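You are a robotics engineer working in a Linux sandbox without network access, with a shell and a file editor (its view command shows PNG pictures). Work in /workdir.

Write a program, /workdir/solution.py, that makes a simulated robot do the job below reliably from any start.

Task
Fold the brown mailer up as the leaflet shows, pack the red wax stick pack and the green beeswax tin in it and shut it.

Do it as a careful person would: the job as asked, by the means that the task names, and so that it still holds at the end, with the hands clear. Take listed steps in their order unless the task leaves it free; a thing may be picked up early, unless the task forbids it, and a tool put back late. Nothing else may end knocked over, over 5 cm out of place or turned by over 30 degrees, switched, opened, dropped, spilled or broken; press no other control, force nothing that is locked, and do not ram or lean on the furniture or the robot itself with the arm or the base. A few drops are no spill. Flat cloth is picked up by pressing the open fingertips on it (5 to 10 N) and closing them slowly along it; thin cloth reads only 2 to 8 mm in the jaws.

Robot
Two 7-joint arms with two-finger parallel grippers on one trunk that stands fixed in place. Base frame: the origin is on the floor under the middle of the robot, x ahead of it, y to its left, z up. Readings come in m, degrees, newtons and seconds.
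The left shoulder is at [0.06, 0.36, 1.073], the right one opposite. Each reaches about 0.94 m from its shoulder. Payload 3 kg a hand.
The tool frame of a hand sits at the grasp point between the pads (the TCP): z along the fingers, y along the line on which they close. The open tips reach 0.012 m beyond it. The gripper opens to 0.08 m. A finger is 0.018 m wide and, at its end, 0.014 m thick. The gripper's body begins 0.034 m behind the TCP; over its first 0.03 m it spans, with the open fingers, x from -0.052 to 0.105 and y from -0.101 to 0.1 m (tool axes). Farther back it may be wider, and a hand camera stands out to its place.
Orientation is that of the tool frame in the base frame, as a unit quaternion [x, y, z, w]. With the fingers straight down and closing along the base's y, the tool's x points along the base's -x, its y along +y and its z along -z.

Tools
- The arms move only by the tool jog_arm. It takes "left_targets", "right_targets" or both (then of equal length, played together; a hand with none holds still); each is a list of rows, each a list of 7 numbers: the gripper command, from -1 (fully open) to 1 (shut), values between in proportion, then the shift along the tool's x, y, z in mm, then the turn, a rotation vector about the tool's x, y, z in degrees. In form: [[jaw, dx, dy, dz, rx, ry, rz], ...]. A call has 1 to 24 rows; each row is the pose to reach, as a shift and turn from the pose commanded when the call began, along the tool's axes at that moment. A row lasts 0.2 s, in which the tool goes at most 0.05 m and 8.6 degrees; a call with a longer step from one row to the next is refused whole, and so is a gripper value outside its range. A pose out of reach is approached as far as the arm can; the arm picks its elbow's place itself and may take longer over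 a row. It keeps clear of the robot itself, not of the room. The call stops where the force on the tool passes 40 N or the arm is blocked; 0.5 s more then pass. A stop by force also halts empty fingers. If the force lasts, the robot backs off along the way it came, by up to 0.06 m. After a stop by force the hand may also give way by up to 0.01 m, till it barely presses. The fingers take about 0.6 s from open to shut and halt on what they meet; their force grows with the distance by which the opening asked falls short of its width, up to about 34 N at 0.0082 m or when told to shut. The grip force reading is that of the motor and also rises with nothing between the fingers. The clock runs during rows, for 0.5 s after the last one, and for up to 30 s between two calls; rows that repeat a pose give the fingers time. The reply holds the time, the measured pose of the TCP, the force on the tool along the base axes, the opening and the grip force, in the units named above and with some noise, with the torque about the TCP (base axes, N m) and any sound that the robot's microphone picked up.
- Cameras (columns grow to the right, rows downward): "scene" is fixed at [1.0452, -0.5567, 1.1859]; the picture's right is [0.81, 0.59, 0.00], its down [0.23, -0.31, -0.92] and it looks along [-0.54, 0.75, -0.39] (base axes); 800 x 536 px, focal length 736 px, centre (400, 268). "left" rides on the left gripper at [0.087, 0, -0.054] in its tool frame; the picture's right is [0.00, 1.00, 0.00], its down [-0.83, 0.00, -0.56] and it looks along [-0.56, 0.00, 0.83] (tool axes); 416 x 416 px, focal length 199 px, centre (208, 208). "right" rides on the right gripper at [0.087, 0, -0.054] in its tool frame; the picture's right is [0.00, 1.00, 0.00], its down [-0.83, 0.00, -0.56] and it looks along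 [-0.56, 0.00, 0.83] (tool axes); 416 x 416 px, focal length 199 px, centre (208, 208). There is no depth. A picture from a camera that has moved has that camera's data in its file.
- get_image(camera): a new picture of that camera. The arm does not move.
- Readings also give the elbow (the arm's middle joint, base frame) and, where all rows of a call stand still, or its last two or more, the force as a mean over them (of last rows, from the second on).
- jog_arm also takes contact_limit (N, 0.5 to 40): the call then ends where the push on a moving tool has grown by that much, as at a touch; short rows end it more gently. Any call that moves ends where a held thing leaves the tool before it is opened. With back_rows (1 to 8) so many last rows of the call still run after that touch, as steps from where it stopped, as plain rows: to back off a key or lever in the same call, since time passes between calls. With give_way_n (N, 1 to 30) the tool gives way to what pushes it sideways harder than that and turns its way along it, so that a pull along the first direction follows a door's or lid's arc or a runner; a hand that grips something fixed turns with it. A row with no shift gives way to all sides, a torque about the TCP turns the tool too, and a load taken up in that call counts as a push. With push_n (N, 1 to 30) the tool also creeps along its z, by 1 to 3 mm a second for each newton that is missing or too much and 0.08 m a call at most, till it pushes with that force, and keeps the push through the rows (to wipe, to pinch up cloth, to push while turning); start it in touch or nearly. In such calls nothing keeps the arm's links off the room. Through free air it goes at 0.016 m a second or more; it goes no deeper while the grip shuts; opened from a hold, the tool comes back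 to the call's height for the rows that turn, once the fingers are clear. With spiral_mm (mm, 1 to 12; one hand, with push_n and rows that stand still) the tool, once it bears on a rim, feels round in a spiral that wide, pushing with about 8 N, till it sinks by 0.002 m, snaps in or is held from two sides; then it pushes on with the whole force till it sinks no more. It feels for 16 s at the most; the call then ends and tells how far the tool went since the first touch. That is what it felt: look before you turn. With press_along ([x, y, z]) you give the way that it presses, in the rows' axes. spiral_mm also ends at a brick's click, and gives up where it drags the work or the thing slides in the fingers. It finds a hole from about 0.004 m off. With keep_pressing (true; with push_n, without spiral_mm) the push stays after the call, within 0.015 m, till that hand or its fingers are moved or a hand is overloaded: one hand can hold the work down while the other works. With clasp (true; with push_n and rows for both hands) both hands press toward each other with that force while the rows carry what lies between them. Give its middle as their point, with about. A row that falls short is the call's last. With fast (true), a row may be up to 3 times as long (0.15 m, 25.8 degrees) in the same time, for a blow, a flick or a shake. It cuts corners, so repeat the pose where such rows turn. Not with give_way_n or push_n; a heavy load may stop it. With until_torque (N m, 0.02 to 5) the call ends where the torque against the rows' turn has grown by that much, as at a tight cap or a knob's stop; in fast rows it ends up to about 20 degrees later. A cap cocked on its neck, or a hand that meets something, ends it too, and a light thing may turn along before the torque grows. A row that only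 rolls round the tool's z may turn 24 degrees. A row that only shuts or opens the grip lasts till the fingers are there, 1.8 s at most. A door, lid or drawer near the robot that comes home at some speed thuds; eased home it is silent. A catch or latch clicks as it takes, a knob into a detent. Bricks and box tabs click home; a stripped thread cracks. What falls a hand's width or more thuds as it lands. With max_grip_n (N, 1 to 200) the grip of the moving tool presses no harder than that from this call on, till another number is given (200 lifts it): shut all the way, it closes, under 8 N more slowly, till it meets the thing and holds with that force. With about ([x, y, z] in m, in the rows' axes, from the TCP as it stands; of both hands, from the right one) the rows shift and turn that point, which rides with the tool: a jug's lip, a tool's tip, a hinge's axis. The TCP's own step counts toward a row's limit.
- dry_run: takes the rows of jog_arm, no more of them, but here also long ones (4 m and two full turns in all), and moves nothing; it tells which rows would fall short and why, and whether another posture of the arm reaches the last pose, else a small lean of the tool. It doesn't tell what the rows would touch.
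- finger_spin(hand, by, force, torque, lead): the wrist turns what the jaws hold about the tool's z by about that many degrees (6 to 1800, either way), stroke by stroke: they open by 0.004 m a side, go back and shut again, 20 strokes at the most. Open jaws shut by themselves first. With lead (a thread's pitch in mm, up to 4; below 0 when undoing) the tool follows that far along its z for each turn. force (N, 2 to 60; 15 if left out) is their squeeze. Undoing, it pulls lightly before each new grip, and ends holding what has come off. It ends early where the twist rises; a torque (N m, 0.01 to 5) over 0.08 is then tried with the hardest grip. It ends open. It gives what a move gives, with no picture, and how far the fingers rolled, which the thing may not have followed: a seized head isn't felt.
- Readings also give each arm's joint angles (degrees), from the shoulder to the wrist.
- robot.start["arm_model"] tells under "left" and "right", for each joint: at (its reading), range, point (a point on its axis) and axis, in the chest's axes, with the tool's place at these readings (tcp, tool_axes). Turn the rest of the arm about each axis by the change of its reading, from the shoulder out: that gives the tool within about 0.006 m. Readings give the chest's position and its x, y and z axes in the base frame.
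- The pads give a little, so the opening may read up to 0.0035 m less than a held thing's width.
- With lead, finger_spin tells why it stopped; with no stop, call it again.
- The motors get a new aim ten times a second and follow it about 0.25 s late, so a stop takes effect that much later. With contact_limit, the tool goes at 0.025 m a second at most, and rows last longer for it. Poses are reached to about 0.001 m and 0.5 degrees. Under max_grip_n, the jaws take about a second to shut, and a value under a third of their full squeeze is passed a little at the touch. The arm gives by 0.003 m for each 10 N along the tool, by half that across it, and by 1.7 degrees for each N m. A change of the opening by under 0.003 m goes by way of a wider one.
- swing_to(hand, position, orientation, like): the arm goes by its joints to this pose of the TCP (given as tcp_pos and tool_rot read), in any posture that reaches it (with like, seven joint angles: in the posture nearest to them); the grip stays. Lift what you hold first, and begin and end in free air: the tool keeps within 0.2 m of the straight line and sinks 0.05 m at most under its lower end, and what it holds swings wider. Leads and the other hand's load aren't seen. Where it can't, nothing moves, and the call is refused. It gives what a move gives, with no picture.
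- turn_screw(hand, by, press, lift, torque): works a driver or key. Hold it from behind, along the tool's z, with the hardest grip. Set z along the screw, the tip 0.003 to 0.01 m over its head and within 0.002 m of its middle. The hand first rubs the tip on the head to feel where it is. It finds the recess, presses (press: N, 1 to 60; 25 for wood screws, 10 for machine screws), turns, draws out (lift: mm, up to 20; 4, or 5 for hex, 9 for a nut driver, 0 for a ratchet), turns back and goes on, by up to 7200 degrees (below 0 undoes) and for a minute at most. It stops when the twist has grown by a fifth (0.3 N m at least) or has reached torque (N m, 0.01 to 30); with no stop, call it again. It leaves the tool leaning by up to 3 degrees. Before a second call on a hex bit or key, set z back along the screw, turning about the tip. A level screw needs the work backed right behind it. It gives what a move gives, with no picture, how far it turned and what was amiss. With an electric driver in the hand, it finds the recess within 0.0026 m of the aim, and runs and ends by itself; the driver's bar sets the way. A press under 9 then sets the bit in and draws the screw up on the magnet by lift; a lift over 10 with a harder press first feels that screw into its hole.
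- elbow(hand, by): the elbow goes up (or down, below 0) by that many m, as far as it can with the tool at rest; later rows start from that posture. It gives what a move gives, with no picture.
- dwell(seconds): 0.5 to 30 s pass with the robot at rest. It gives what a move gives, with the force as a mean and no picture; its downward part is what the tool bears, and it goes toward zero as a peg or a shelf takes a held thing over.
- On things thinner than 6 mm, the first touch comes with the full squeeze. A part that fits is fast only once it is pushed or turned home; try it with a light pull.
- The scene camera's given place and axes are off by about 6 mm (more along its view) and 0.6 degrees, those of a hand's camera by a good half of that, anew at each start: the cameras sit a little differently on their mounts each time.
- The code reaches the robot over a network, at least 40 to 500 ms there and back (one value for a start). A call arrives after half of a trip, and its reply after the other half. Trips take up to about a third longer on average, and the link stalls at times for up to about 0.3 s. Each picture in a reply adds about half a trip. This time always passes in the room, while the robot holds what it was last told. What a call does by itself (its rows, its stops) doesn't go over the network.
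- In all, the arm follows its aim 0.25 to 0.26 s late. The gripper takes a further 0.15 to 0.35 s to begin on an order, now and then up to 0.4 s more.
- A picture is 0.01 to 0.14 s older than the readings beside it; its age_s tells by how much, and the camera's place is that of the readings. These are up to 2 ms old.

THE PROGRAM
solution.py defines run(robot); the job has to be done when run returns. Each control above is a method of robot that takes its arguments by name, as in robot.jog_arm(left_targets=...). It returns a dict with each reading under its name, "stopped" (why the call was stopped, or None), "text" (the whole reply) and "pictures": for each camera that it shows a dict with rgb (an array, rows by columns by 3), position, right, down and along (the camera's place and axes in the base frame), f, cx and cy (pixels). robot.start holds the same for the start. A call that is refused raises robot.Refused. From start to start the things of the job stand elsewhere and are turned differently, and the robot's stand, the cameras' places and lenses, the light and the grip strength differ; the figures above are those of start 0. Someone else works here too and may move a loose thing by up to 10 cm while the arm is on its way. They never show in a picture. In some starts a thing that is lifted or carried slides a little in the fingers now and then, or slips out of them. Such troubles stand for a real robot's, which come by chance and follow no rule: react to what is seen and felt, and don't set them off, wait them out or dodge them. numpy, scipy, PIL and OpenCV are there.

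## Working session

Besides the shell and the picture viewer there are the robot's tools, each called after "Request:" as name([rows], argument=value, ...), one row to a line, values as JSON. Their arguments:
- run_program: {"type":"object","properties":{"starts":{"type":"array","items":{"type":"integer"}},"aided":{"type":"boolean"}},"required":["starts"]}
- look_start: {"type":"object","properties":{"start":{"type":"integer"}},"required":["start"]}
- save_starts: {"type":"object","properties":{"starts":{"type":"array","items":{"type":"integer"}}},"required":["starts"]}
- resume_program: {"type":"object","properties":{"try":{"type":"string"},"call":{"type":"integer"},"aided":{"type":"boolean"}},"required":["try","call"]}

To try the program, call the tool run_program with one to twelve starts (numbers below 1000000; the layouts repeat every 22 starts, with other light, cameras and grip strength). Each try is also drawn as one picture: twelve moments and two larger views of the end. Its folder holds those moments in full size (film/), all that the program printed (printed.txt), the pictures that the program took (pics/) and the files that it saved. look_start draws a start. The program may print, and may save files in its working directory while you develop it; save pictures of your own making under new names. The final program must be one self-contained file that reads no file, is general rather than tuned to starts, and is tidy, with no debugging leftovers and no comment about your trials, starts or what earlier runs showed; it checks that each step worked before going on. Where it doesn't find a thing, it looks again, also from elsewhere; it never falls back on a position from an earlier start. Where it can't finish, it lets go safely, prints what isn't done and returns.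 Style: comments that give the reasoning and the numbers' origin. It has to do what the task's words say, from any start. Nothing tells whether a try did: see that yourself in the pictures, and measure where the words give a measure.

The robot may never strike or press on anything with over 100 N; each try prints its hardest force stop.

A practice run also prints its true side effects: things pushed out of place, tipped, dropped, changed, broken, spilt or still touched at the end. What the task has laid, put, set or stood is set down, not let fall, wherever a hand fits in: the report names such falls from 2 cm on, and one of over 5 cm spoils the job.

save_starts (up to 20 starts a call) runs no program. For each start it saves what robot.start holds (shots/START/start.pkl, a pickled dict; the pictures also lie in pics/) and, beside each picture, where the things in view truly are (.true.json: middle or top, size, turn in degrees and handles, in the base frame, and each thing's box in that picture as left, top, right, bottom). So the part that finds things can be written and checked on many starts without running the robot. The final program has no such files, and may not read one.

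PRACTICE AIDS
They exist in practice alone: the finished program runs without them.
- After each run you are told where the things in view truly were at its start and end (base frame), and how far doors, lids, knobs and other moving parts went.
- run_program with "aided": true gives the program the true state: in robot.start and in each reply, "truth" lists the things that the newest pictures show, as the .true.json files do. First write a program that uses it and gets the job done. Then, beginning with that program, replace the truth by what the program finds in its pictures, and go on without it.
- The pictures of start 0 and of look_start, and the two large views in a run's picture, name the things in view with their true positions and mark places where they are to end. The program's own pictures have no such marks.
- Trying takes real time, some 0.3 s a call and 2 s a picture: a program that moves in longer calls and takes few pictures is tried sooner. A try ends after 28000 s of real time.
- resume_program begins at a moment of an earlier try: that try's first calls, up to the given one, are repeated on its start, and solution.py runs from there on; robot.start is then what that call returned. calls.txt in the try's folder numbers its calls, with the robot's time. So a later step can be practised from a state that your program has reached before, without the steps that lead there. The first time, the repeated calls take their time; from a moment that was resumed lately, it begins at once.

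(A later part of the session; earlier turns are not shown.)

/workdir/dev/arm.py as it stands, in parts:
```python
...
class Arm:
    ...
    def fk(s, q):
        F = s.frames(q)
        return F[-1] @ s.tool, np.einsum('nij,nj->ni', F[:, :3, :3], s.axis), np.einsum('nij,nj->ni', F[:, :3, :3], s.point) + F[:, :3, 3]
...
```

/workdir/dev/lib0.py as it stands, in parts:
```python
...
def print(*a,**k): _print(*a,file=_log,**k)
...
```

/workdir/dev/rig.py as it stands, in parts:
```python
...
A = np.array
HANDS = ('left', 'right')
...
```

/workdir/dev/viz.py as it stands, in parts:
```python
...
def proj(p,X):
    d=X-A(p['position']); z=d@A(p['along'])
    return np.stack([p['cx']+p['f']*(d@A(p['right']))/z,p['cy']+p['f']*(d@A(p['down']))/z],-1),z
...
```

```bash
cd /workdir; ls; ls dev; cat dev/rig.py; cat dev/dbg.py
```

```text
__pycache__
dev
pics
runs
shots
solution.py
start0
L
__pycache__
arm.py
dbg.py
e1.py
exp.py
fold.py
lib0.py
mk.sh
rig.py
viz.py
import numpy as np
from scipy.spatial.transform import Rotation as Rot

A = np.array
HANDS = ('left', 'right')
def sd(a): return np.sin(np.radians(a))
def cd(a): return np.cos(np.radians(a))
def T(p=(0, 0, 0), R=None):
    M = np.eye(4); M[:3, 3] = p
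    if R is not None: M[:3, :3] = R
    return M
def rot(axis, deg):
    a = A(axis, float); return Rot.from_rotvec(a / np.linalg.norm(a) * np.radians(deg)).as_matrix()
def axes(z, x):
    z = A(z, float); z /= np.linalg.norm(z); x = A(x, float); x = x - z * (x @ z); x /= np.linalg.norm(x)
    return np.column_stack([x, np.cross(z, x), z])
def inv(M): return T(-M[:3, :3].T @ M[:3, 3], M[:3, :3].T)
def lerp(a, b, s):
    turn = Rot.from_matrix(a[:3, :3].T @ b[:3, :3]).as_rotvec()
    return T(a[:3, 3] * (1 - s) + b[:3, 3] * s, a[:3, :3] @ Rot.from_rotvec(s * turn).as_matrix())
def gap(a, b):
    return np.linalg.norm(a[:3, 3] - b[:3, 3]), np.degrees(Rot.from_matrix(a[:3, :3].T @ b[:3, :3]).magnitude())
TIP = T((0, 0, 12))

class Stop(Exception): pass

class Rig:
    """All lengths in mm; poses are those of the middle of the fingertips' end."""
    def __init__(s, robot):
        s.robot = robot; s.last = dict(robot.start); s.take(robot.start)
        s.cmd = {h: s.pose(h) for h in HANDS}
        s.open = {h: s.width(h) for h in HANDS}
    def take(s, rep):
        s.last = {**{k: v for k, v in s.last.items() if 'mean' not in k}, **rep}
        return rep
    def pose(s, h):
        return T(A(s.last[h + '_tcp_pos']) * 1000, Rot.from_quat(s.last[h + '_tool_rot']).as_matrix()) @ TIP
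    def width(s, h): return s.last[h + '_gripper_width'] * 1000
    def force(s, h): return A(s.last.get(h + '_mean force', s.last[h + '_ft_force']))
    def move(s, paths, step=40, turn=8, opening=None, hold=0, **kw):
        paths = {h: ([w] if isinstance(w, np.ndarray) else list(w)) for h, w in paths.items()}
        if opening is not None:
            for h in paths: s.open[h] = opening.get(h, s.open[h]) if isinstance(opening, dict) else opening
        rows = {h: [] for h in paths}; at = {h: s.cmd[h] for h in paths}
        for i in range(max(map(len, paths.values()))):
            to = {h: w[min(i, len(w) - 1)] for h, w in paths.items()}
            n = 1
            for h in paths:
                d, a = gap(at[h], to[h])
                roll = at[h][:3, 2] @ to[h][:3, 2] > 0.999999 and turn >= 8
                n = max(n, int(np.ceil(max(d / step, a / (22 if roll else turn)) - 1e-6)))
            for h in paths:
                rows[h] += [lerp(at[h], to[h], (k + 1) / n) for k in range(n)]; at[h] = to[h]
        for h in paths: rows[h] += [rows[h][-1]] * hold
        n = len(rows[h]); i = 0
        while i < n:
            k = n - i if n - i <= 24 else min(24, n - i - 4); args = {}
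            for h in paths:
                jaw = float(np.clip(1 - s.open[h] / 40, -1, 1)); out = []
                for M in rows[h][i:i + k]:
                    D = TIP @ inv(s.cmd[h]) @ M @ inv(TIP)
                    out.append([jaw, *map(float, D[:3, 3]), *map(float, np.degrees(Rot.from_matrix(D[:3, :3]).as_rotvec()))])
                args[h + '_targets'] = out
            rep = s.take(s.robot.jog_arm(**args, **kw))
            for h in paths: s.cmd[h] = rows[h][i + k - 1]
            if rep['stopped']:
                for h in (HANDS if 'passed its limit' in rep['stopped'] else paths): s.cmd[h] = s.pose(h)
                return False
            for h in paths:
                d, a = gap(s.cmd[h], s.pose(h))
                if d > 14 or a > 5:
                    s.cmd[h] = s.pose(h); return False
            i += k
        return True
    def look(s, cam):
        return s.take(s.robot.get_image(camera=cam))['pictures'][cam]
import os, pickle, builtins
from rig import *
np.set_printoptions(precision=2, suppress=True, linewidth=200)
_log = open('log.txt', 'w', buffering=1) if 'runs' in os.getcwd() else None
def log(*a): builtins.print(*a, file=_log)
AB = {'lid': 'lid', 'front wall': 'F', 'back wall': 'B', 'tuck flap': 'T'}
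class DRig(Rig):
    def __init__(s, robot):
        s.things = {}; s.n = 0; s.B = np.eye(4); super().__init__(robot); s.n = 0
    def take(s, rep):
        s.n += 1
        for t in rep.get('truth') or []:
            s.things[t['name']] = dict(t, t=rep.get('t'))
        note = [l for l in rep['text'].split('\n') if l.strip() and not l.startswith(('t:', 'left_', 'right_', 'left j', 'right j', 'chest', 'stops so', 'stopped in'))] if 'arm_model' not in rep and not rep.get('pictures') else []
        if note: log(f'  [{s.n}] note:', ' / '.join(note)[:200])
        if rep.get('stopped'): log(f'  [{s.n}] STOP', rep['stopped'][:85])
        return super().take(rep)
    def move(s, *a, **k):
        ok = super().move(*a, **k)
        if not ok and not s.last['stopped']: log(f'  [{s.n}] SHORT', [np.round(s.last[h + '_joint angles']) for h in HANDS])
        return ok
    def box(s):
        m = s.things['brown mailer']; return T([m['centre'][0] * 1000, m['centre'][1] * 1000, 740], rot([0, 0, 1], m['yaw']))
    def ang(s, n): return s.things['brown mailer ' + n]['now']
    def st(s, tag='', cam=None):
        for c in ([cam] if isinstance(cam, str) else cam or []): s.look(c)
        ab = lambda n: AB.get(n[13:]) or ''.join(w[0] for w in n.split()[2:])
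        o = [f"{h[0]}({','.join(f'{v:.1f}' if abs(v)<9.9 else f'{v:.0f}' for v in (inv(s.B) @ s.pose(h))[:3, 3])}|{','.join(f'{v:.0f}' for v in s.B[:3, :3].T @ s.force(h)+0.0)})" for h in HANDS]
        a = ' '.join(f"{ab(n)}={t['now']:.0f}{'' if t['t'] == s.last['t'] else '?'}" for n, t in sorted(s.things.items()) if abs(t.get('now', 0)) > 1.5)
        m = s.things.get('brown mailer'); b = ''
        if m:
            c = (inv(s.B) @ A([*(A(m['centre']) * 1000), 1]))[:3]; dy = m['yaw'] - np.degrees(np.arctan2(s.B[1, 0], s.B[0, 0]))
            b = f"box({c[0]:.0f},{c[1]:.0f},{c[2]:.0f}) {dy:.0f} t{m['tilt']}{'' if m['t'] == s.last['t'] else '?'}"
        log(f"[{s.n}] {s.last['t']:.0f}s {tag}", *o, a, b)
```

```bash
cd /workdir; cat dev/fold.py; cat dev/arm.py; cat dev/exp.py; cat dev/viz.py; cat dev/L; cat dev/mk.sh
```

```text
from rig import *
CARD = 3.0
def fingers(B, p, lean=0, cam=-1, edge=0, off=0):
    """Hand that closes along X, leans toward +Y by lean, has its camera toward cam*Y; the tip's edge on side edge*Y, off mm along X, is at p."""
    R = axes((0, -sd(lean), -cd(lean)), (0, cam, 0))
    return B @ T(A(p, float) - R[:, 0] * 9 * edge * cam - A([off, 0, 0]), R)
def on_wall(hinge, out, r, a):
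    """(y, z) of the outer face of a panel hinged at y=hinge that lay toward out*Y, r from the hinge, folded by a."""
    return hinge + out * (r * cd(a) + 1.5 * sd(a)), 1.5 + r * sd(a) - 1.5 * cd(a)
def settle(g, goals):
    g.move(goals, step=1, hold=1)
    bias = {h: 0.0 for h in goals}
    for _ in range(3):
        err = {h: g.pose(h)[2, 3] - M[2, 3] for h, M in goals.items()}
        if max(map(abs, err.values())) < 0.5: break
        for h in goals: bias[h] -= err[h] * 0.8
        g.move({h: T((0, 0, bias[h])) @ M for h, M in goals.items()}, step=0.7, hold=1)
    return bias
def press(g, h, newtons):
    for _ in range(6):
        lack = newtons - g.force(h)[2]
        if lack < 0.15 * newtons: return True
        g.move({h: T((0, 0, -min(lack / 3.5, 5))) @ g.cmd[h]}, step=1, hold=2)
    return False
def front_wall(g, B, H, P):
    hold = lambda z, y=16: fingers(B, (0, y, z), 20, 1, 1)
    def push(r, a, lean, edge=1): return fingers(B, (0, *on_wall(-51.5, -1, r, a)), -lean, -1, edge)
    g.move({H: [hold(120), hold(9)], P: [fingers(B, (0, -140, 120), 0, -1, 1), fingers(B, (0, -118, 7), 0, -1, 1)]}, opening=40)
    g.move({H: hold(2), P: fingers(B, (0, -118, 4), 0, -1, 1)}, step=1, hold=2)
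    press(g, H, 20); g.st('press')
    b = settle(g, {P: fingers(B, (0, -117, 0.8), 0, -1, 1)})[P]; g.st(f'down {b:.1f}')
    g.move({P: fingers(B, (0, -107, 0.8 + b), 0, -1, 1)}, step=2, hold=2); g.st('squeeze')
    g.move({P: [push(55.5, a, l) for a, l in ((10, 0), (20, 4), (30, 9), (40, 14), (50, 19), (60, 25))]}, step=6, hold=2); g.st('60')
    g.move({P: [push(45, 66, 27)] + [push(45, a, 35) for a in (80, 95, 110, 125)]}, step=8, hold=2); g.st('125')
    g.move({H: [hold(12, 20), hold(40, 60)]}, step=15); g.st('left')
    g.move({P: [push(40, 140, 30), push(32, 155, 25), push(22, 168, 20)]}, step=6, hold=2); g.st('168')
    press(g, P, 14); g.st('hold', 'scene')
def back_wall(g, B, H, P):
    def lift(r, a, lean, cam=-1, edge=-1): return fingers(B, (0, *on_wall(51.5, 1, r, a)), lean, cam, edge)
    g.move({H: [fingers(B, (0, 120, 90), 10, 1), fingers(B, (0, 170, 90), 0, 1)]}, opening=0)
    g.move({H: [g.cmd[H] @ T(R=rot([0, 0, 1], -90 * g.m)), fingers(B, (0, 170, 90), 0, -1)]})
    g.move({H: [fingers(B, (0, 272, 50), 0, -1, -1), fingers(B, (0, 272, 5), 0, -1, -1)]}, step=25)
    b = settle(g, {H: fingers(B, (0, 271, 0.8), 0, -1, -1)})[H]; g.st(f'down {b:.1f}')
    g.move({H: fingers(B, (0, 264, 0.8 + b), 0, -1, -1)}, step=2, hold=2); g.st('squeeze', 'scene')
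    for pts in (((212, 3, 0), (211, 6, 0), (210, 10, 0)), ((208, 20, 0), (207, 30, 0)), ((207, 40, 0), (207, 50, 0)), ((205, 60, 0), (203, 70, 0), (195, 80, 0))):
        g.move({H: [lift(*p) for p in pts]}, step=8, hold=2); g.st(f'{pts[-1][1]}')
    g.st('', 'scene')
    M = g.cmd[H]
    g.move({H: [M @ T(R=rot([0, 0, 1], 90 * g.m)), M @ T(R=rot([0, 0, 1], 180 * g.m))]}); g.st('spun')
    g.move({H: [lift(185, 88, 20, 1), lift(150, 93, 27, 1), lift(50, 97, 27, 1)]}, step=20, hold=2); g.st('slid')
    g.move({H: [lift(50, 110, 25, 1), lift(50, 122, 20, 1)]}, step=8, hold=2); g.st('122', 'scene')
    g.move({P: [T((0, 0, 8)) @ g.cmd[P], fingers(B, (0, -70, 45), -35, -1), fingers(B, (0, -190, 60), -35, -1)]}, step=15); g.st('away')
    g.move({H: [lift(50, 135, 15, 1), lift(50, 148, 10, 1)]}, step=6, hold=10); g.st('148', 'scene')
    g.move({H: [lift(50, a, l, 1) for a, l in ((130, 20), (110, 30), (90, 35), (75, 40))]}, step=10, hold=2); g.st('rel', 'scene')
from rig import *
class Arm:
    def __init__(s, start, hand):
        m = start['arm_model'][hand]; C = T(A(start['chest position']) * 1000, A(start['chest axes']).T)
        s.at = A(m['at']); s.range = A(m['range']); s.axis = A(m['axis']) @ C[:3, :3].T
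        s.axis /= np.linalg.norm(s.axis, axis=1, keepdims=True)
        s.point = A(m['point']) * 1000 @ C[:3, :3].T + C[:3, 3]
        s.tool = C @ T(A(m['tcp']) * 1000, A(m['tool_axes']).T) @ TIP
    def frames(s, q):
        M = np.eye(4); out = []
        for a, p, d in zip(s.axis, s.point, np.radians(q - s.at)):
            K = A([[0, -a[2], a[1]], [a[2], 0, -a[0]], [-a[1], a[0], 0]])
            R = np.eye(3) + np.sin(d) * K + (1 - np.cos(d)) * K @ K
            M = M @ T(p - R @ p, R); out.append(M)
        return A(out)
    def fk(s, q):
        F = s.frames(q)
        return F[-1] @ s.tool, np.einsum('nij,nj->ni', F[:, :3, :3], s.axis), np.einsum('nij,nj->ni', F[:, :3, :3], s.point) + F[:, :3, 3]
    def ik(s, q, goal, rest=None, pull=0.0, n=8):
        q = A(q, float)
        for _ in range(n):
            M, ax, pt = s.fk(q)
            e = np.r_[(goal[:3, 3] - M[:3, 3]) / 1000, Rot.from_matrix(goal[:3, :3] @ M[:3, :3].T).as_rotvec() * 0.3]
            J = np.vstack([np.cross(ax, (M[:3, 3] - pt) / 1000).T, ax.T * 0.3])
            P = J.T @ np.linalg.inv(J @ J.T + 1e-4 * np.eye(6)); dq = np.degrees(P @ e)
            if pull: dq += (np.eye(7) - P @ J) @ (rest - q) * pull
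            q = np.clip(q + np.clip(dq, -15, 15), *s.range.T)
            if np.abs(e).max() < 2e-4: break
        return q, np.linalg.norm(e) * 1000
from dbg import *
from fold import *
def run(robot):
    g=DRig(robot); g.look('scene'); B=g.B=g.box(); g.st('start'); g.m=1
    front_wall(g,B,'left','right')
    back_wall(g,B,'left','right')
from lib0 import *
def proj(p,X):
    d=X-A(p['position']); z=d@A(p['along'])
    return np.stack([p['cx']+p['f']*(d@A(p['right']))/z,p['cy']+p['f']*(d@A(p['down']))/z],-1),z
def ortho(p,B,x0,x1,y0,y1,res,z=0.003):
    xs=np.arange(x0,x1,res); ys=np.arange(y1,y0,-res); X,Y=np.meshgrid(xs,ys)
    P=np.stack([X,Y,X*0+z],-1)@B[:3,:3].T+B[:3,3]; uv,zz=proj(p,P); uv[zz<0.01]=-10
    return cv2.remap(p['rgb'][...,::-1].copy(),uv[...,0].astype('f4')-.5,uv[...,1].astype('f4')-.5,cv2.INTER_CUBIC)
def truth(i):
    th={}
    for c in ['scene','left','right']:
        for t in json.load(open(f'/workdir/shots/{i}/pics/000_{c}.true.json'))['things']: th[t['name']]=t
    return th
def boxof(th):
    m=th['brown mailer']; return T([*m['centre'][:2],0.74],rot([0,0,1],m['yaw']))
#!/bin/bash
# newest run's logs: L [lines] [width]
cd /workdir/runs; n=$(ls | tail -1 | cut -d_ -f1)
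for r in ${n}_*; do echo "== $r $(date +%T)"; tail -n ${1:-60} $r/log.txt | cut -c1-${2:-200}; done
#!/bin/bash
cd /workdir/dev; cat "$@" > /workdir/solution.py; python3 -m py_compile /workdir/solution.py
```

View /workdir/start0/pics/000_scene.png

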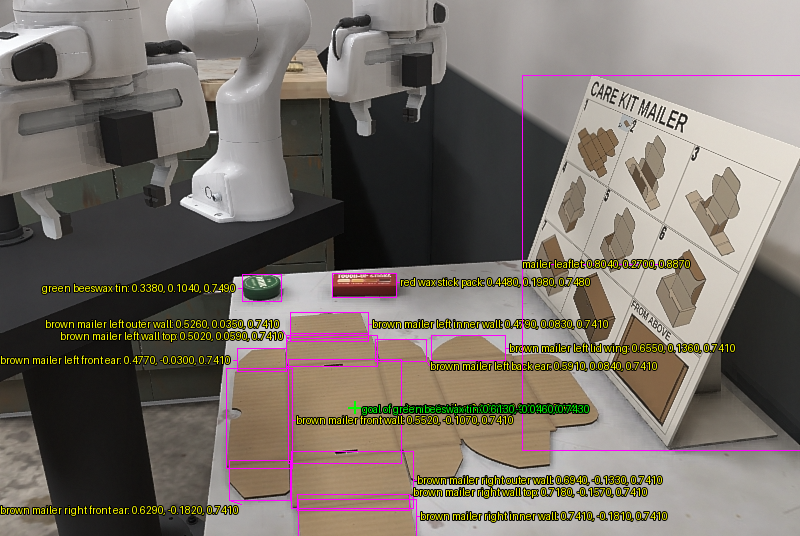

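View /workdir/pics/all.png

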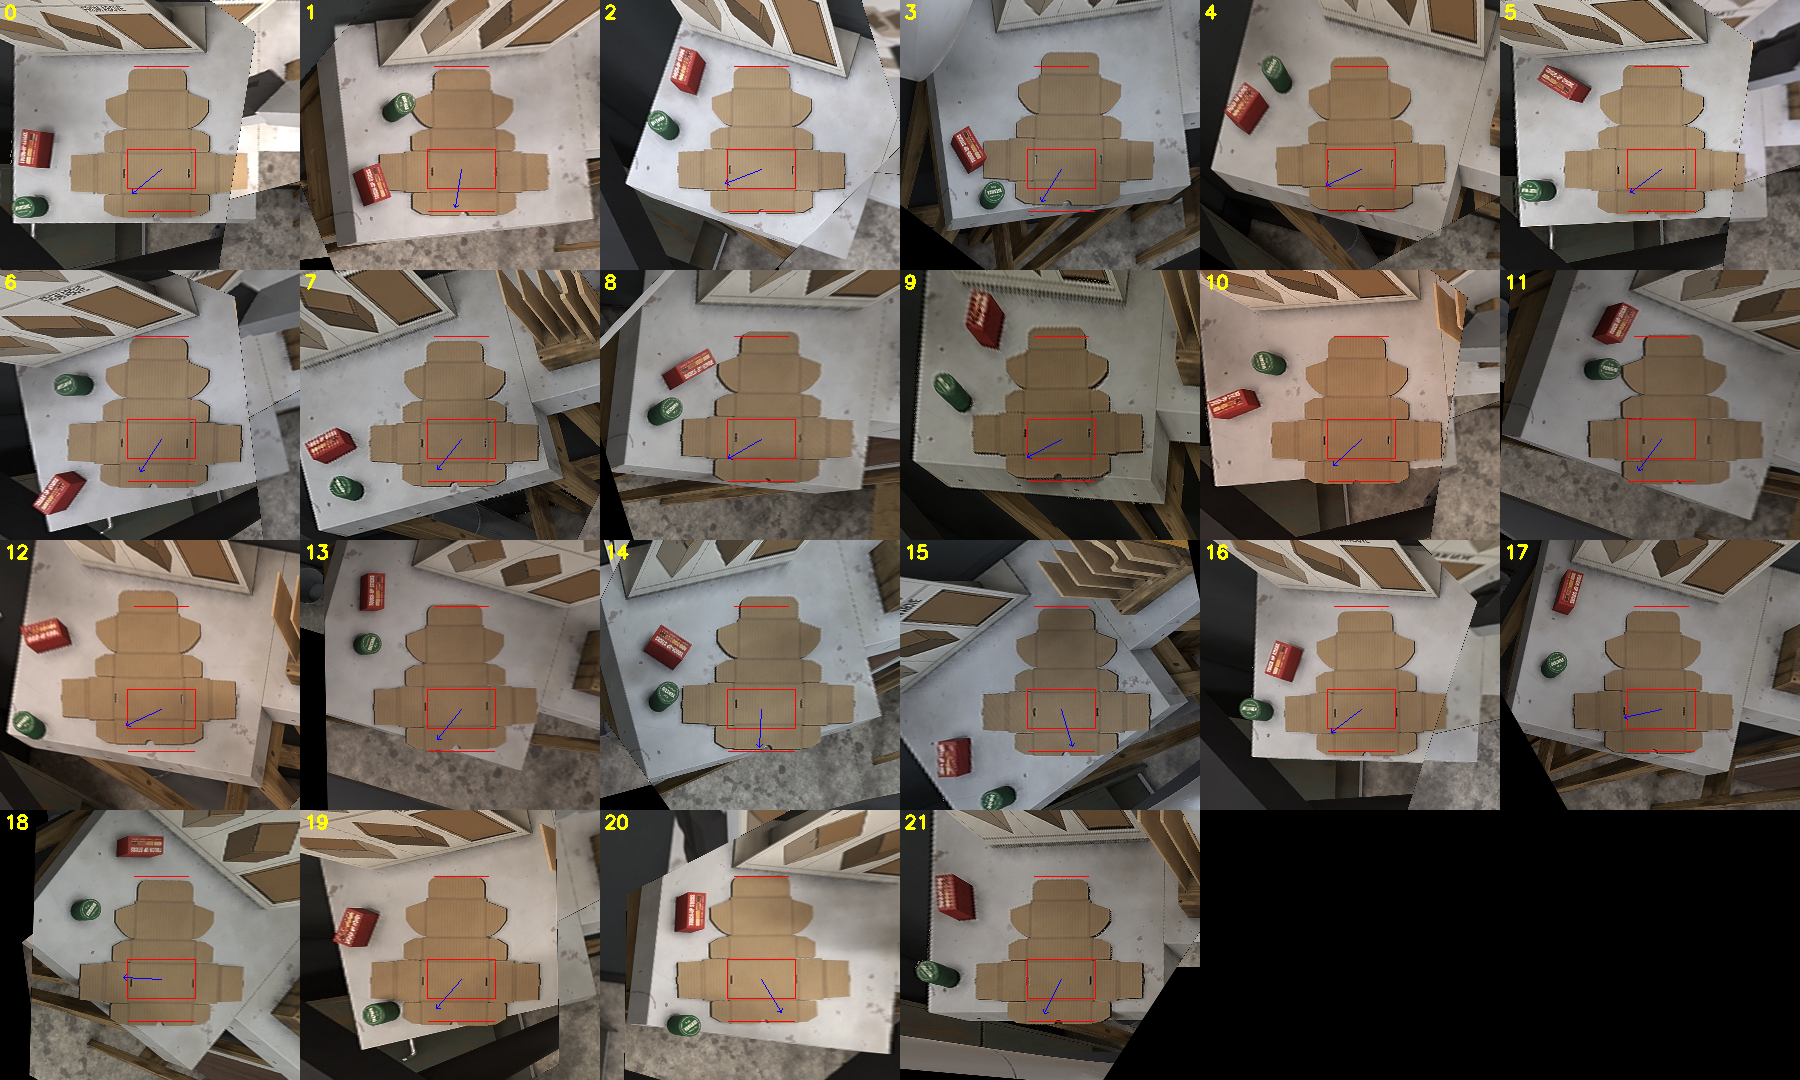

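```bash
cd /workdir; ls runs; ls pics; cat shots/16/pics/000_scene.true.json | python3 -c "
import json,sys
d=json.load(sys.stdin)
for k,v in d.items():
    if k!='things': print(k,v)
for t in d['things']: print(t)
"; cat dev/lib0.py | head -30
```

```text
003_start1
004_start1
005_start1
006_start1
007_start1
008_start1
009_start2
010_start2
011_start2
012_start2
013_start16
013_start19
014_start16
015_start16
016_start0
017_start16
all.png
hand.png
v.png
time_s 0.0
{'name': 'brown mailer', 'centre': [0.532, -0.045, 0.741], 'size': [0.176, 0.103, 0.003], 'yaw': -43.0, 'tilt': 0, 'foot_top_z': [0.74, 0.743], 'box': [301, 368, 443, 474]}
{'name': 'red wax stick pack', 'centre': [0.471, 0.191, 0.748], 'size': [0.09, 0.044, 0.017], 'yaw': 27.0, 'tilt': 0, 'foot_top_z': [0.74, 0.757], 'box': [383, 303, 451, 328]}
{'name': 'brown mailer inside', 'top': [0.534, -0.042, 0.743], 'size': [0.132, 0.076], 'yaw': -43.0}
{'name': 'green beeswax tin', 'centre': [0.334, 0.148, 0.749], 'size': [0.054, 0.054, 0.018], 'yaw': -48.0, 'tilt': 0, 'foot_top_z': [0.74, 0.758], 'box': [296, 294, 335, 320]}
{'name': 'brown mailer right front ear', 'centre': [0.556, -0.177, 0.741], 'handles': [[0.571, -0.186, 0.741]], 'moves': 'turns', 'axis': [-0.68, -0.74, 0.0], 'pivot': [0.538, -0.164, 0.741], 'now': -0.0, 'shut_open': [90.0, 0.0], 'box': [279, 471, 350, 515]}
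{'name': 'brown mailer front wall', 'centre': [0.476, -0.105, 0.741], 'moves': 'turns', 'axis': [-0.74, 0.68, 0.0], 'pivot': [0.497, -0.083, 0.741], 'now': 0.0, 'shut_open': [90.0, 0.0], 'box': [250, 384, 341, 486]}
{'name': 'brown mailer right outer wall', 'centre': [0.619, -0.126, 0.741], 'moves': 'turns', 'axis': [-0.68, -0.74, 0.0], 'pivot': [0.597, -0.105, 0.741], 'now': -0.0, 'shut_open': [90.0, 0.0], 'box': [342, 451, 471, 516]}
{'name': 'brown mailer right wall top', 'centre': [0.644, -0.149, 0.741], 'moves': 'turns', 'axis': [-0.68, -0.74, 0.0], 'pivot': [0.642, -0.146, 0.741], 'now': -0.0, 'shut_open': [90.0, 0.0], 'box': [363, 489, 469, 518]}
{'name': 'brown mailer right inner wall', 'centre': [0.668, -0.171, 0.741], 'handles': [[0.685, -0.186, 0.741]], 'moves': 'turns', 'axis': [-0.68, -0.74, 0.0], 'pivot': [0.647, -0.151, 0.741], 'now': -0.0, 'shut_open': [90.0, 0.0], 'box': [365, 494, 494, 536]}
{'name': 'brown mailer left lid wing', 'centre': [0.569, 0.142, 0.741], 'handles': [[0.559, 0.164, 0.741]], 'moves': 'turns', 'axis': [0.68, 0.74, 0.0], 'pivot': [0.584, 0.125, 0.741], 'now': 0.0, 'shut_open': [90.0, 0.0], 'box': [438, 336, 507, 363]}
{'name': 'brown mailer left back ear', 'centre': [0.507, 0.087, 0.741], 'handles': [[0.492, 0.096, 0.741]], 'moves': 'turns', 'axis': [0.68, 0.74, 0.0], 'pivot': [0.525, 0.073, 0.741], 'now': 0.0, 'shut_open': [90.0, 0.0], 'box': [379, 346, 433, 369]}
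{'name': 'brown mailer right back ear', 'centre': [0.665, -0.059, 0.741], 'handles': [[0.675, -0.073, 0.741]], 'moves': 'turns', 'axis': [-0.68, -0.74, 0.0], 'pivot': [0.65, -0.042, 0.741], 'now': 0.0, 'shut_open': [90.0, 0.0], 'box': [445, 437, 504, 478]}
{'name': 'mailer leaflet', 'centre': [0.778, 0.236, 0.887], 'size': [0.42, 0.121, 0.295], 'yaw': -47.0, 'tilt': 0, 'foot_top_z': [0.74, 1.035], 'box': [538, 91, 800, 465]}
{'name': 'brown mailer left inner wall', 'centre': [0.395, 0.081, 0.741], 'handles': [[0.378, 0.096, 0.741]], 'moves': 'turns', 'axis': [0.68, 0.74, 0.0], 'pivot': [0.417, 0.06, 0.741], 'now': -0.0, 'shut_open': [90.0, 0.0], 'box': [286, 325, 368, 356]}
{'name': 'brown mailer left front ear', 'centre': [0.398, -0.032, 0.741], 'handles': [[0.388, -0.017, 0.741]], 'moves': 'turns', 'axis': [0.68, 0.74, 0.0], 'pivot': [0.413, -0.049, 0.741], 'now': -0.0, 'shut_open': [90.0, 0.0], 'box': [250, 366, 300, 393]}
{'name': 'brown mailer back wall', 'centre': [0.587, 0.015, 0.741], 'moves': 'turns', 'axis': [0.74, -0.68, 0.0], 'pivot': [0.567, -0.007, 0.741], 'now': -0.0, 'shut_open': [90.0, 0.0], 'box': [388, 361, 498, 450]}
import numpy as np, time, json, pickle, os
from scipy.spatial.transform import Rotation as Rot
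import cv2
np.set_printoptions(precision=3, suppress=True, linewidth=160)
A=np.array
def T(p=(0,0,0),R=None):
    M=np.eye(4); M[:3,3]=p
    if R is not None: M[:3,:3]=R
    return M
def rot(axis,deg):
    a=A(axis,float); return Rot.from_rotvec(a/np.linalg.norm(a)*np.radians(deg)).as_matrix()
def axes(z,x):
    z=A(z,float); z/=np.linalg.norm(z); x=A(x,float); x=x-z*(x@z); x/=np.linalg.norm(x)
    return np.column_stack([x,np.cross(z,x),z])
def inv(M):
    return T(-M[:3,:3].T@M[:3,3],M[:3,:3].T)
def lerp(a,b,s):
    return T(a[:3,3]*(1-s)+b[:3,3]*s,a[:3,:3]@Rot.from_rotvec(s*Rot.from_matrix(a[:3,:3].T@b[:3,:3]).as_rotvec()).as_matrix())
def gap(a,b):
    return np.linalg.norm(a[:3,3]-b[:3,3]),np.degrees(Rot.from_matrix(a[:3,:3].T@b[:3,:3]).magnitude())
H=('left','right')
_log=open('log.txt','w',buffering=1) if 'runs' in os.getcwd() else None
_rec=open('rec.pkl','wb') if _log else None
_print=print
def print(*a,**k): _print(*a,file=_log,**k)
class Rig:
    def __init__(s,robot):
        s.r=robot; s.last=robot.start; s.things={}; s.pics={}; s.n=0
        s.take(robot.start)
        s.cmd={h:s.pose(h) for h in H}
```

```bash
cd /workdir/dev; python3 -c "
import pickle,numpy as np
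np.set_printoptions(precision=1,suppress=True,linewidth=160)
from arm import *
st=pickle.load(open('../shots/16/start.pkl','rb'))
print([k for k in st])
for h in HANDS:
    a=Arm(st,h); q=A(st[h+'_joint angles']); M,ax,pt=a.fk(q)
    print(h,q,a.range.tolist()); print(np.c_[pt,ax*100]); print(M[:3])
"; ls ../runs/017_start16 ../runs/017_start16/pics ../runs/017_start16/film; cat ../runs/017_start16/log.txt | cut -c1-200
```

```text
['stopped', 'text', 't', 'left_tcp_pos', 'left_tool_rot', 'left_ft_force', 'left_moment', 'left_gripper_width', 'left_finger_force', 'left_joint angles', 'left_elbow', 'right_tcp_pos', 'right_tool_rot', 'right_ft_force', 'right_moment', 'right_gripper_width', 'right_finger_force', 'right_joint angles', 'right_elbow', 'chest position', 'chest axes', 'pictures', 'arm_model']
left [  8.6 -17.5   7.5 140.2   2.7  57.2  14.3] [[-164.0, 164.0], [-99.0, 99.0], [-164.0, 164.0], [6.0, 174.0], [-164.0, 164.0], [-33.0, 179.0], [-209.0, 119.0]]
[[  60.   360.  1072.9    0.     0.  -100. ]
 [  60.   360.  1072.9   14.9   98.9    0. ]
 [ -33.9  374.2 1374.3   29.7   -4.5  -95.4]
 [  41.6  351.9 1398.9   27.1   96.2    3.9]
 [ 396.6  257.4 1260.   -81.4   20.8   54.2]
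 [ 396.6  257.4 1260.    24.7   96.9   -0. ]
 [ 481.9  235.6 1153.     0.     0.   100. ]]
[[  -1.    -0.    -0.   481.8]
 [  -0.     1.    -0.   235.5]
 [   0.    -0.    -1.  1041. ]]
right [ 15.7  -5.7   5.3 129.6   0.6  56.1  20.7] [[-164.0, 164.0], [-99.0, 99.0], [-164.0, 164.0], [6.0, 174.0], [-164.0, 164.0], [-33.0, 179.0], [-209.0, 119.0]]
[[  60.  -360.  1072.9    0.     0.   100. ]
 [  60.  -360.  1072.9  -27.1   96.3    0. ]
 [  29.8 -368.5 1387.3   -9.6   -2.7   99.5]
 [ 106.4 -339.1 1395.5  -35.8   93.4   -0.9]
 [ 447.4 -209.7 1249.6   77.7   29.2  -55.8]
 [ 447.4 -209.7 1249.6  -35.3   93.6   -0.1]
 [ 529.7 -178.8 1142.6   -0.    -0.1 -100. ]]
[[  -1.     0.    -0.   529.7]
 [   0.     1.    -0.  -178.8]
 [   0.    -0.    -1.  1030.6]]
../runs/017_start16:
calls.txt
film
film.png
log.txt
pics
printed.txt
solution.py

../runs/017_start16/film:
00_0s.png
01_0s.png
02_12s.png
03_19s.png
04_31s.png
05_37s.png
06_47s.png
07_54s.png
08_60s.png
09_62s.png
10_69s.png
11_70s.png

../runs/017_start16/pics:
000_left.json
000_left.png
000_right.json
000_right.png
000_scene.json
000_scene.png
001_scene.json
001_scene.png
019_scene.json
019_scene.png
026_scene.json
026_scene.png
033_scene.json
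033_scene.png
038_scene.json
038_scene.png
041_scene.json
041_scene.png
043_scene.json
043_scene.png
[1] 0s start l(-228,171,301|-0,1,0) r(89,-99,290|-1,-0,0)  box(0,0,1) 0 t0?
[5] 12s press l(0.5,7.6,5.9|-3,-0,18) r(-0.3,-128,3.5|0,-0,0)  box(0,0,1) 0 t0
[6] 13s down 0.0 l(0.5,7.6,5.9|-4,-0,18) r(-0.2,-127,0.8|0,-0,-1)  box(0,0,1) 0 t0
[7] 15s squeeze l(0.8,8.5,5.8|-2,1,17) r(-0.2,-120,0.9|-0,-10,3)  box(0,1,1) 0 t0
[8] 19s 60 l(1.4,10,5.9|-3,4,17) r(0.0,-89,45|0,0,0) F=9 box(1,4,1) 0 t0
[9] 22s 125 l(1.4,10,5.9|-3,4,17) r(-0.6,-35,35|-0,-0,-0) F=9 box(1,4,1) 0 t0
[10] 24s left l(0.7,51,42|0,1,-1) r(-0.3,-35,35|-0,0,0) F=9 box(0,3,1) 0 t0
[11] 26s 168 l(0.2,51,42|-0,0,-0) r(1.2,-38,6.3|-0,1,4) F=9 box(0,1,2) 0 t0
[15] 30s hold l(0.3,51,42|-1,-0,-1) r(1.2,-38,6.1|1,-1,14) F=9? box(0,1,1) 0 t0?
[19] 39s down 0.0 l(-1.0,280,0.4|0,-0,1) r(1.0,-37,6.1|1,-2,14) F=9 box(0,1,1) 0 t0
[21] 41s squeeze l(-0.9,277,1.7|-1,6,-1) r(1.0,-38,6.1|0,-2,14) F=9? box(0,1,1) 0 t0?
[22] 44s 10 l(-1.2,273,37|0,10,1) r(0.9,-38,6.0|1,-4,14) B=4 F=9 lid=7 T=3 box(-1,1,1) 0 t0
[23] 47s 30 l(-0.4,243,106|0,4,1) r(1.0,-39,6.0|1,-5,14) B=10 F=9 lid=24 T=8 box(0,0,1) 0 t0
[24] 50s 50 l(-0.9,195,159|-0,-0,0) r(1.0,-38,6.0|0,-3,14) F=9 lid=5 box(0,0,1) 0 t0
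[25] 54s 80 l(0.0,95,193|-0,0,0) r(1.0,-38,6.0|1,-3,14) F=9 lid=5? box(-1,1,1) 0 t0
[26] 54s  l(0.0,95,193|0,-0,-0) r(1.0,-38,6.0|0,-3,13) F=9? lid=5? box(-1,1,1) 0 t0?
[27] 57s spun l(-0.3,96,194|0,-0,-1) r(0.9,-38,6.0|0,-3,14) F=9 lid=5? box(-1,1,1) 0 t0
[28] 60s slid l(-0.8,55,48|0,-0,-0) r(0.9,-38,6.0|0,-3,14) F=9 lid=5 box(0,1,1) 0 t0
[30] 62s 122 l(-0.3,34,42|-1,-0,-1) r(0.9,-38,6.0|1,-2,14) F=9? lid=5? box(0,1,1) 0 t0?
  [31] note: the right forearm leant on something, up to 16 N
  [31] STOP stopped in row 1 (right hand): the arm was blocked (forearm on the other arm); the co
[31] 65s away l(1.9,36,43|-0,-0,0) r(10,-32,6.7|0,1,0) F=9 lid=6 box(4,6,2) 1 t0
  [32] note: left hand out of reach, approached as far as the arm can: row 1 (row 1: the arm would meet the other arm; short by 0.005 m and 3.0 degrees)
  [32] SHORT [array([  32.,   39.,    2.,  105.,   28.,   43., -122.]), array([ 16.,  36.,  24., 131.,  59., -11., -75.])]
[33] 66s 148 l(1.9,37,43|-1,0,-0) r(9.8,-32,6.8|1,-1,0) F=9? lid=6? box(4,6,2) 1 t0?
[35] 69s rel l(-0.8,74,43|0,-0,-1) r(9.8,-32,6.9|-1,0,1) F=9? lid=6? box(4,6,2) 1 t0?
```

```bash
cd /workdir/dev; cat >> arm.py <<'EOF'
    def balls(s, q, opening=0):
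        """Spheres (x, y, z, r) that cover the arm from the elbow on; the first HAND_BALLS belong to the hand."""
        M, ax, pt = s.fk(q)
        w = pt[4]; u = ax[4] * np.sign(ax[4] @ (w - pt[3])); f = -ax[5]
        hand = hand_balls(opening); hand[:, :3] = hand[:, :3] @ M[:3, :3].T + M[:3, 3]
        top = M[:3, 3] - M[:3, 2] * 219
        links = [(*(w + f * a - u * b), r) for a, b, r in ((0, 0, 52), (40, 0, 52), (80, 0, 50), (85, 60, 40), (70, 120, 40), (30, 180, 52), (0, 240, 60), (0, 310, 60))]
        return np.vstack([hand, links, [(*(w + top) / 2, 50), (*pt[3], 75)]])
def hand_balls(opening):
    b = [(0, s * (opening / 2 + y), -d, r) for s in (-1, 1) for y, d, r in ((7, 9, 9), (9, 23, 10), (13, 37, 13))]
    b += [(0, y, -d, r) for y in np.linspace(-1, 1, 7) * 77 for d, r in ((68, 23), (96, 28))]
    b += [(-34, 0, -76, 21), (88, 0, -82, 22), (55, 0, -100, 16), (0, -68, -145, 24)]
    b += [(0, 0, -d, 46) for d in (150, 185, 220, 256)]
    return A(b, float)
def clearance(a, b):
    d = np.linalg.norm(a[:, None, :3] - b[None, :, :3], axis=2) - a[:, None, 3] - b[None, :, 3]
    return d.min(), np.unravel_index(d.argmin(), d.shape)
EOF
python3 -c "
import pickle,json,cv2,numpy as np
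np.set_printoptions(precision=1,suppress=True,linewidth=160)
from arm import *
from viz import proj
st=pickle.load(open('../shots/16/start.pkl','rb'))
a={h:Arm(st,h) for h in HANDS}
Q={'left':A([32,39,2,105,28,43,-122.]),'right':A([16,36,24,131,59,-11,-75.])}
b={h:a[h].balls(Q[h],40) for h in HANDS}
print(clearance(b['left'],b['right']),len(b['left']))
im=cv2.imread('../runs/017_start16/pics/041_scene.png'); p=json.load(open('../runs/017_start16/pics/041_scene.json')); print(p.keys())
p=st['pictures']['scene']
im2=p['rgb'][...,::-1].copy()
for I,bb in ((im,b),(im2,{h:a[h].balls(A(st[h+'_joint angles']),80) for h in HANDS})):
  for h,c in zip(HANDS,((0,0,255),(0,200,0))):
    uv,z=proj(p,bb[h][:,:3]/1000)
    for (u,v),zz,r in zip(uv,z,bb[h][:,3]): cv2.circle(I,(int(u),int(v)),int(p['f']*r/1000/zz),c,1)
cv2.imwrite('../pics/v.png',np.hstack([im,im2]))
"
```

```text
(np.float64(16.539487705176327), (np.int64(20), np.int64(20))) 38
dict_keys(['position', 'right', 'down', 'along', 'f', 'cx', 'cy', 'age_s'])
```

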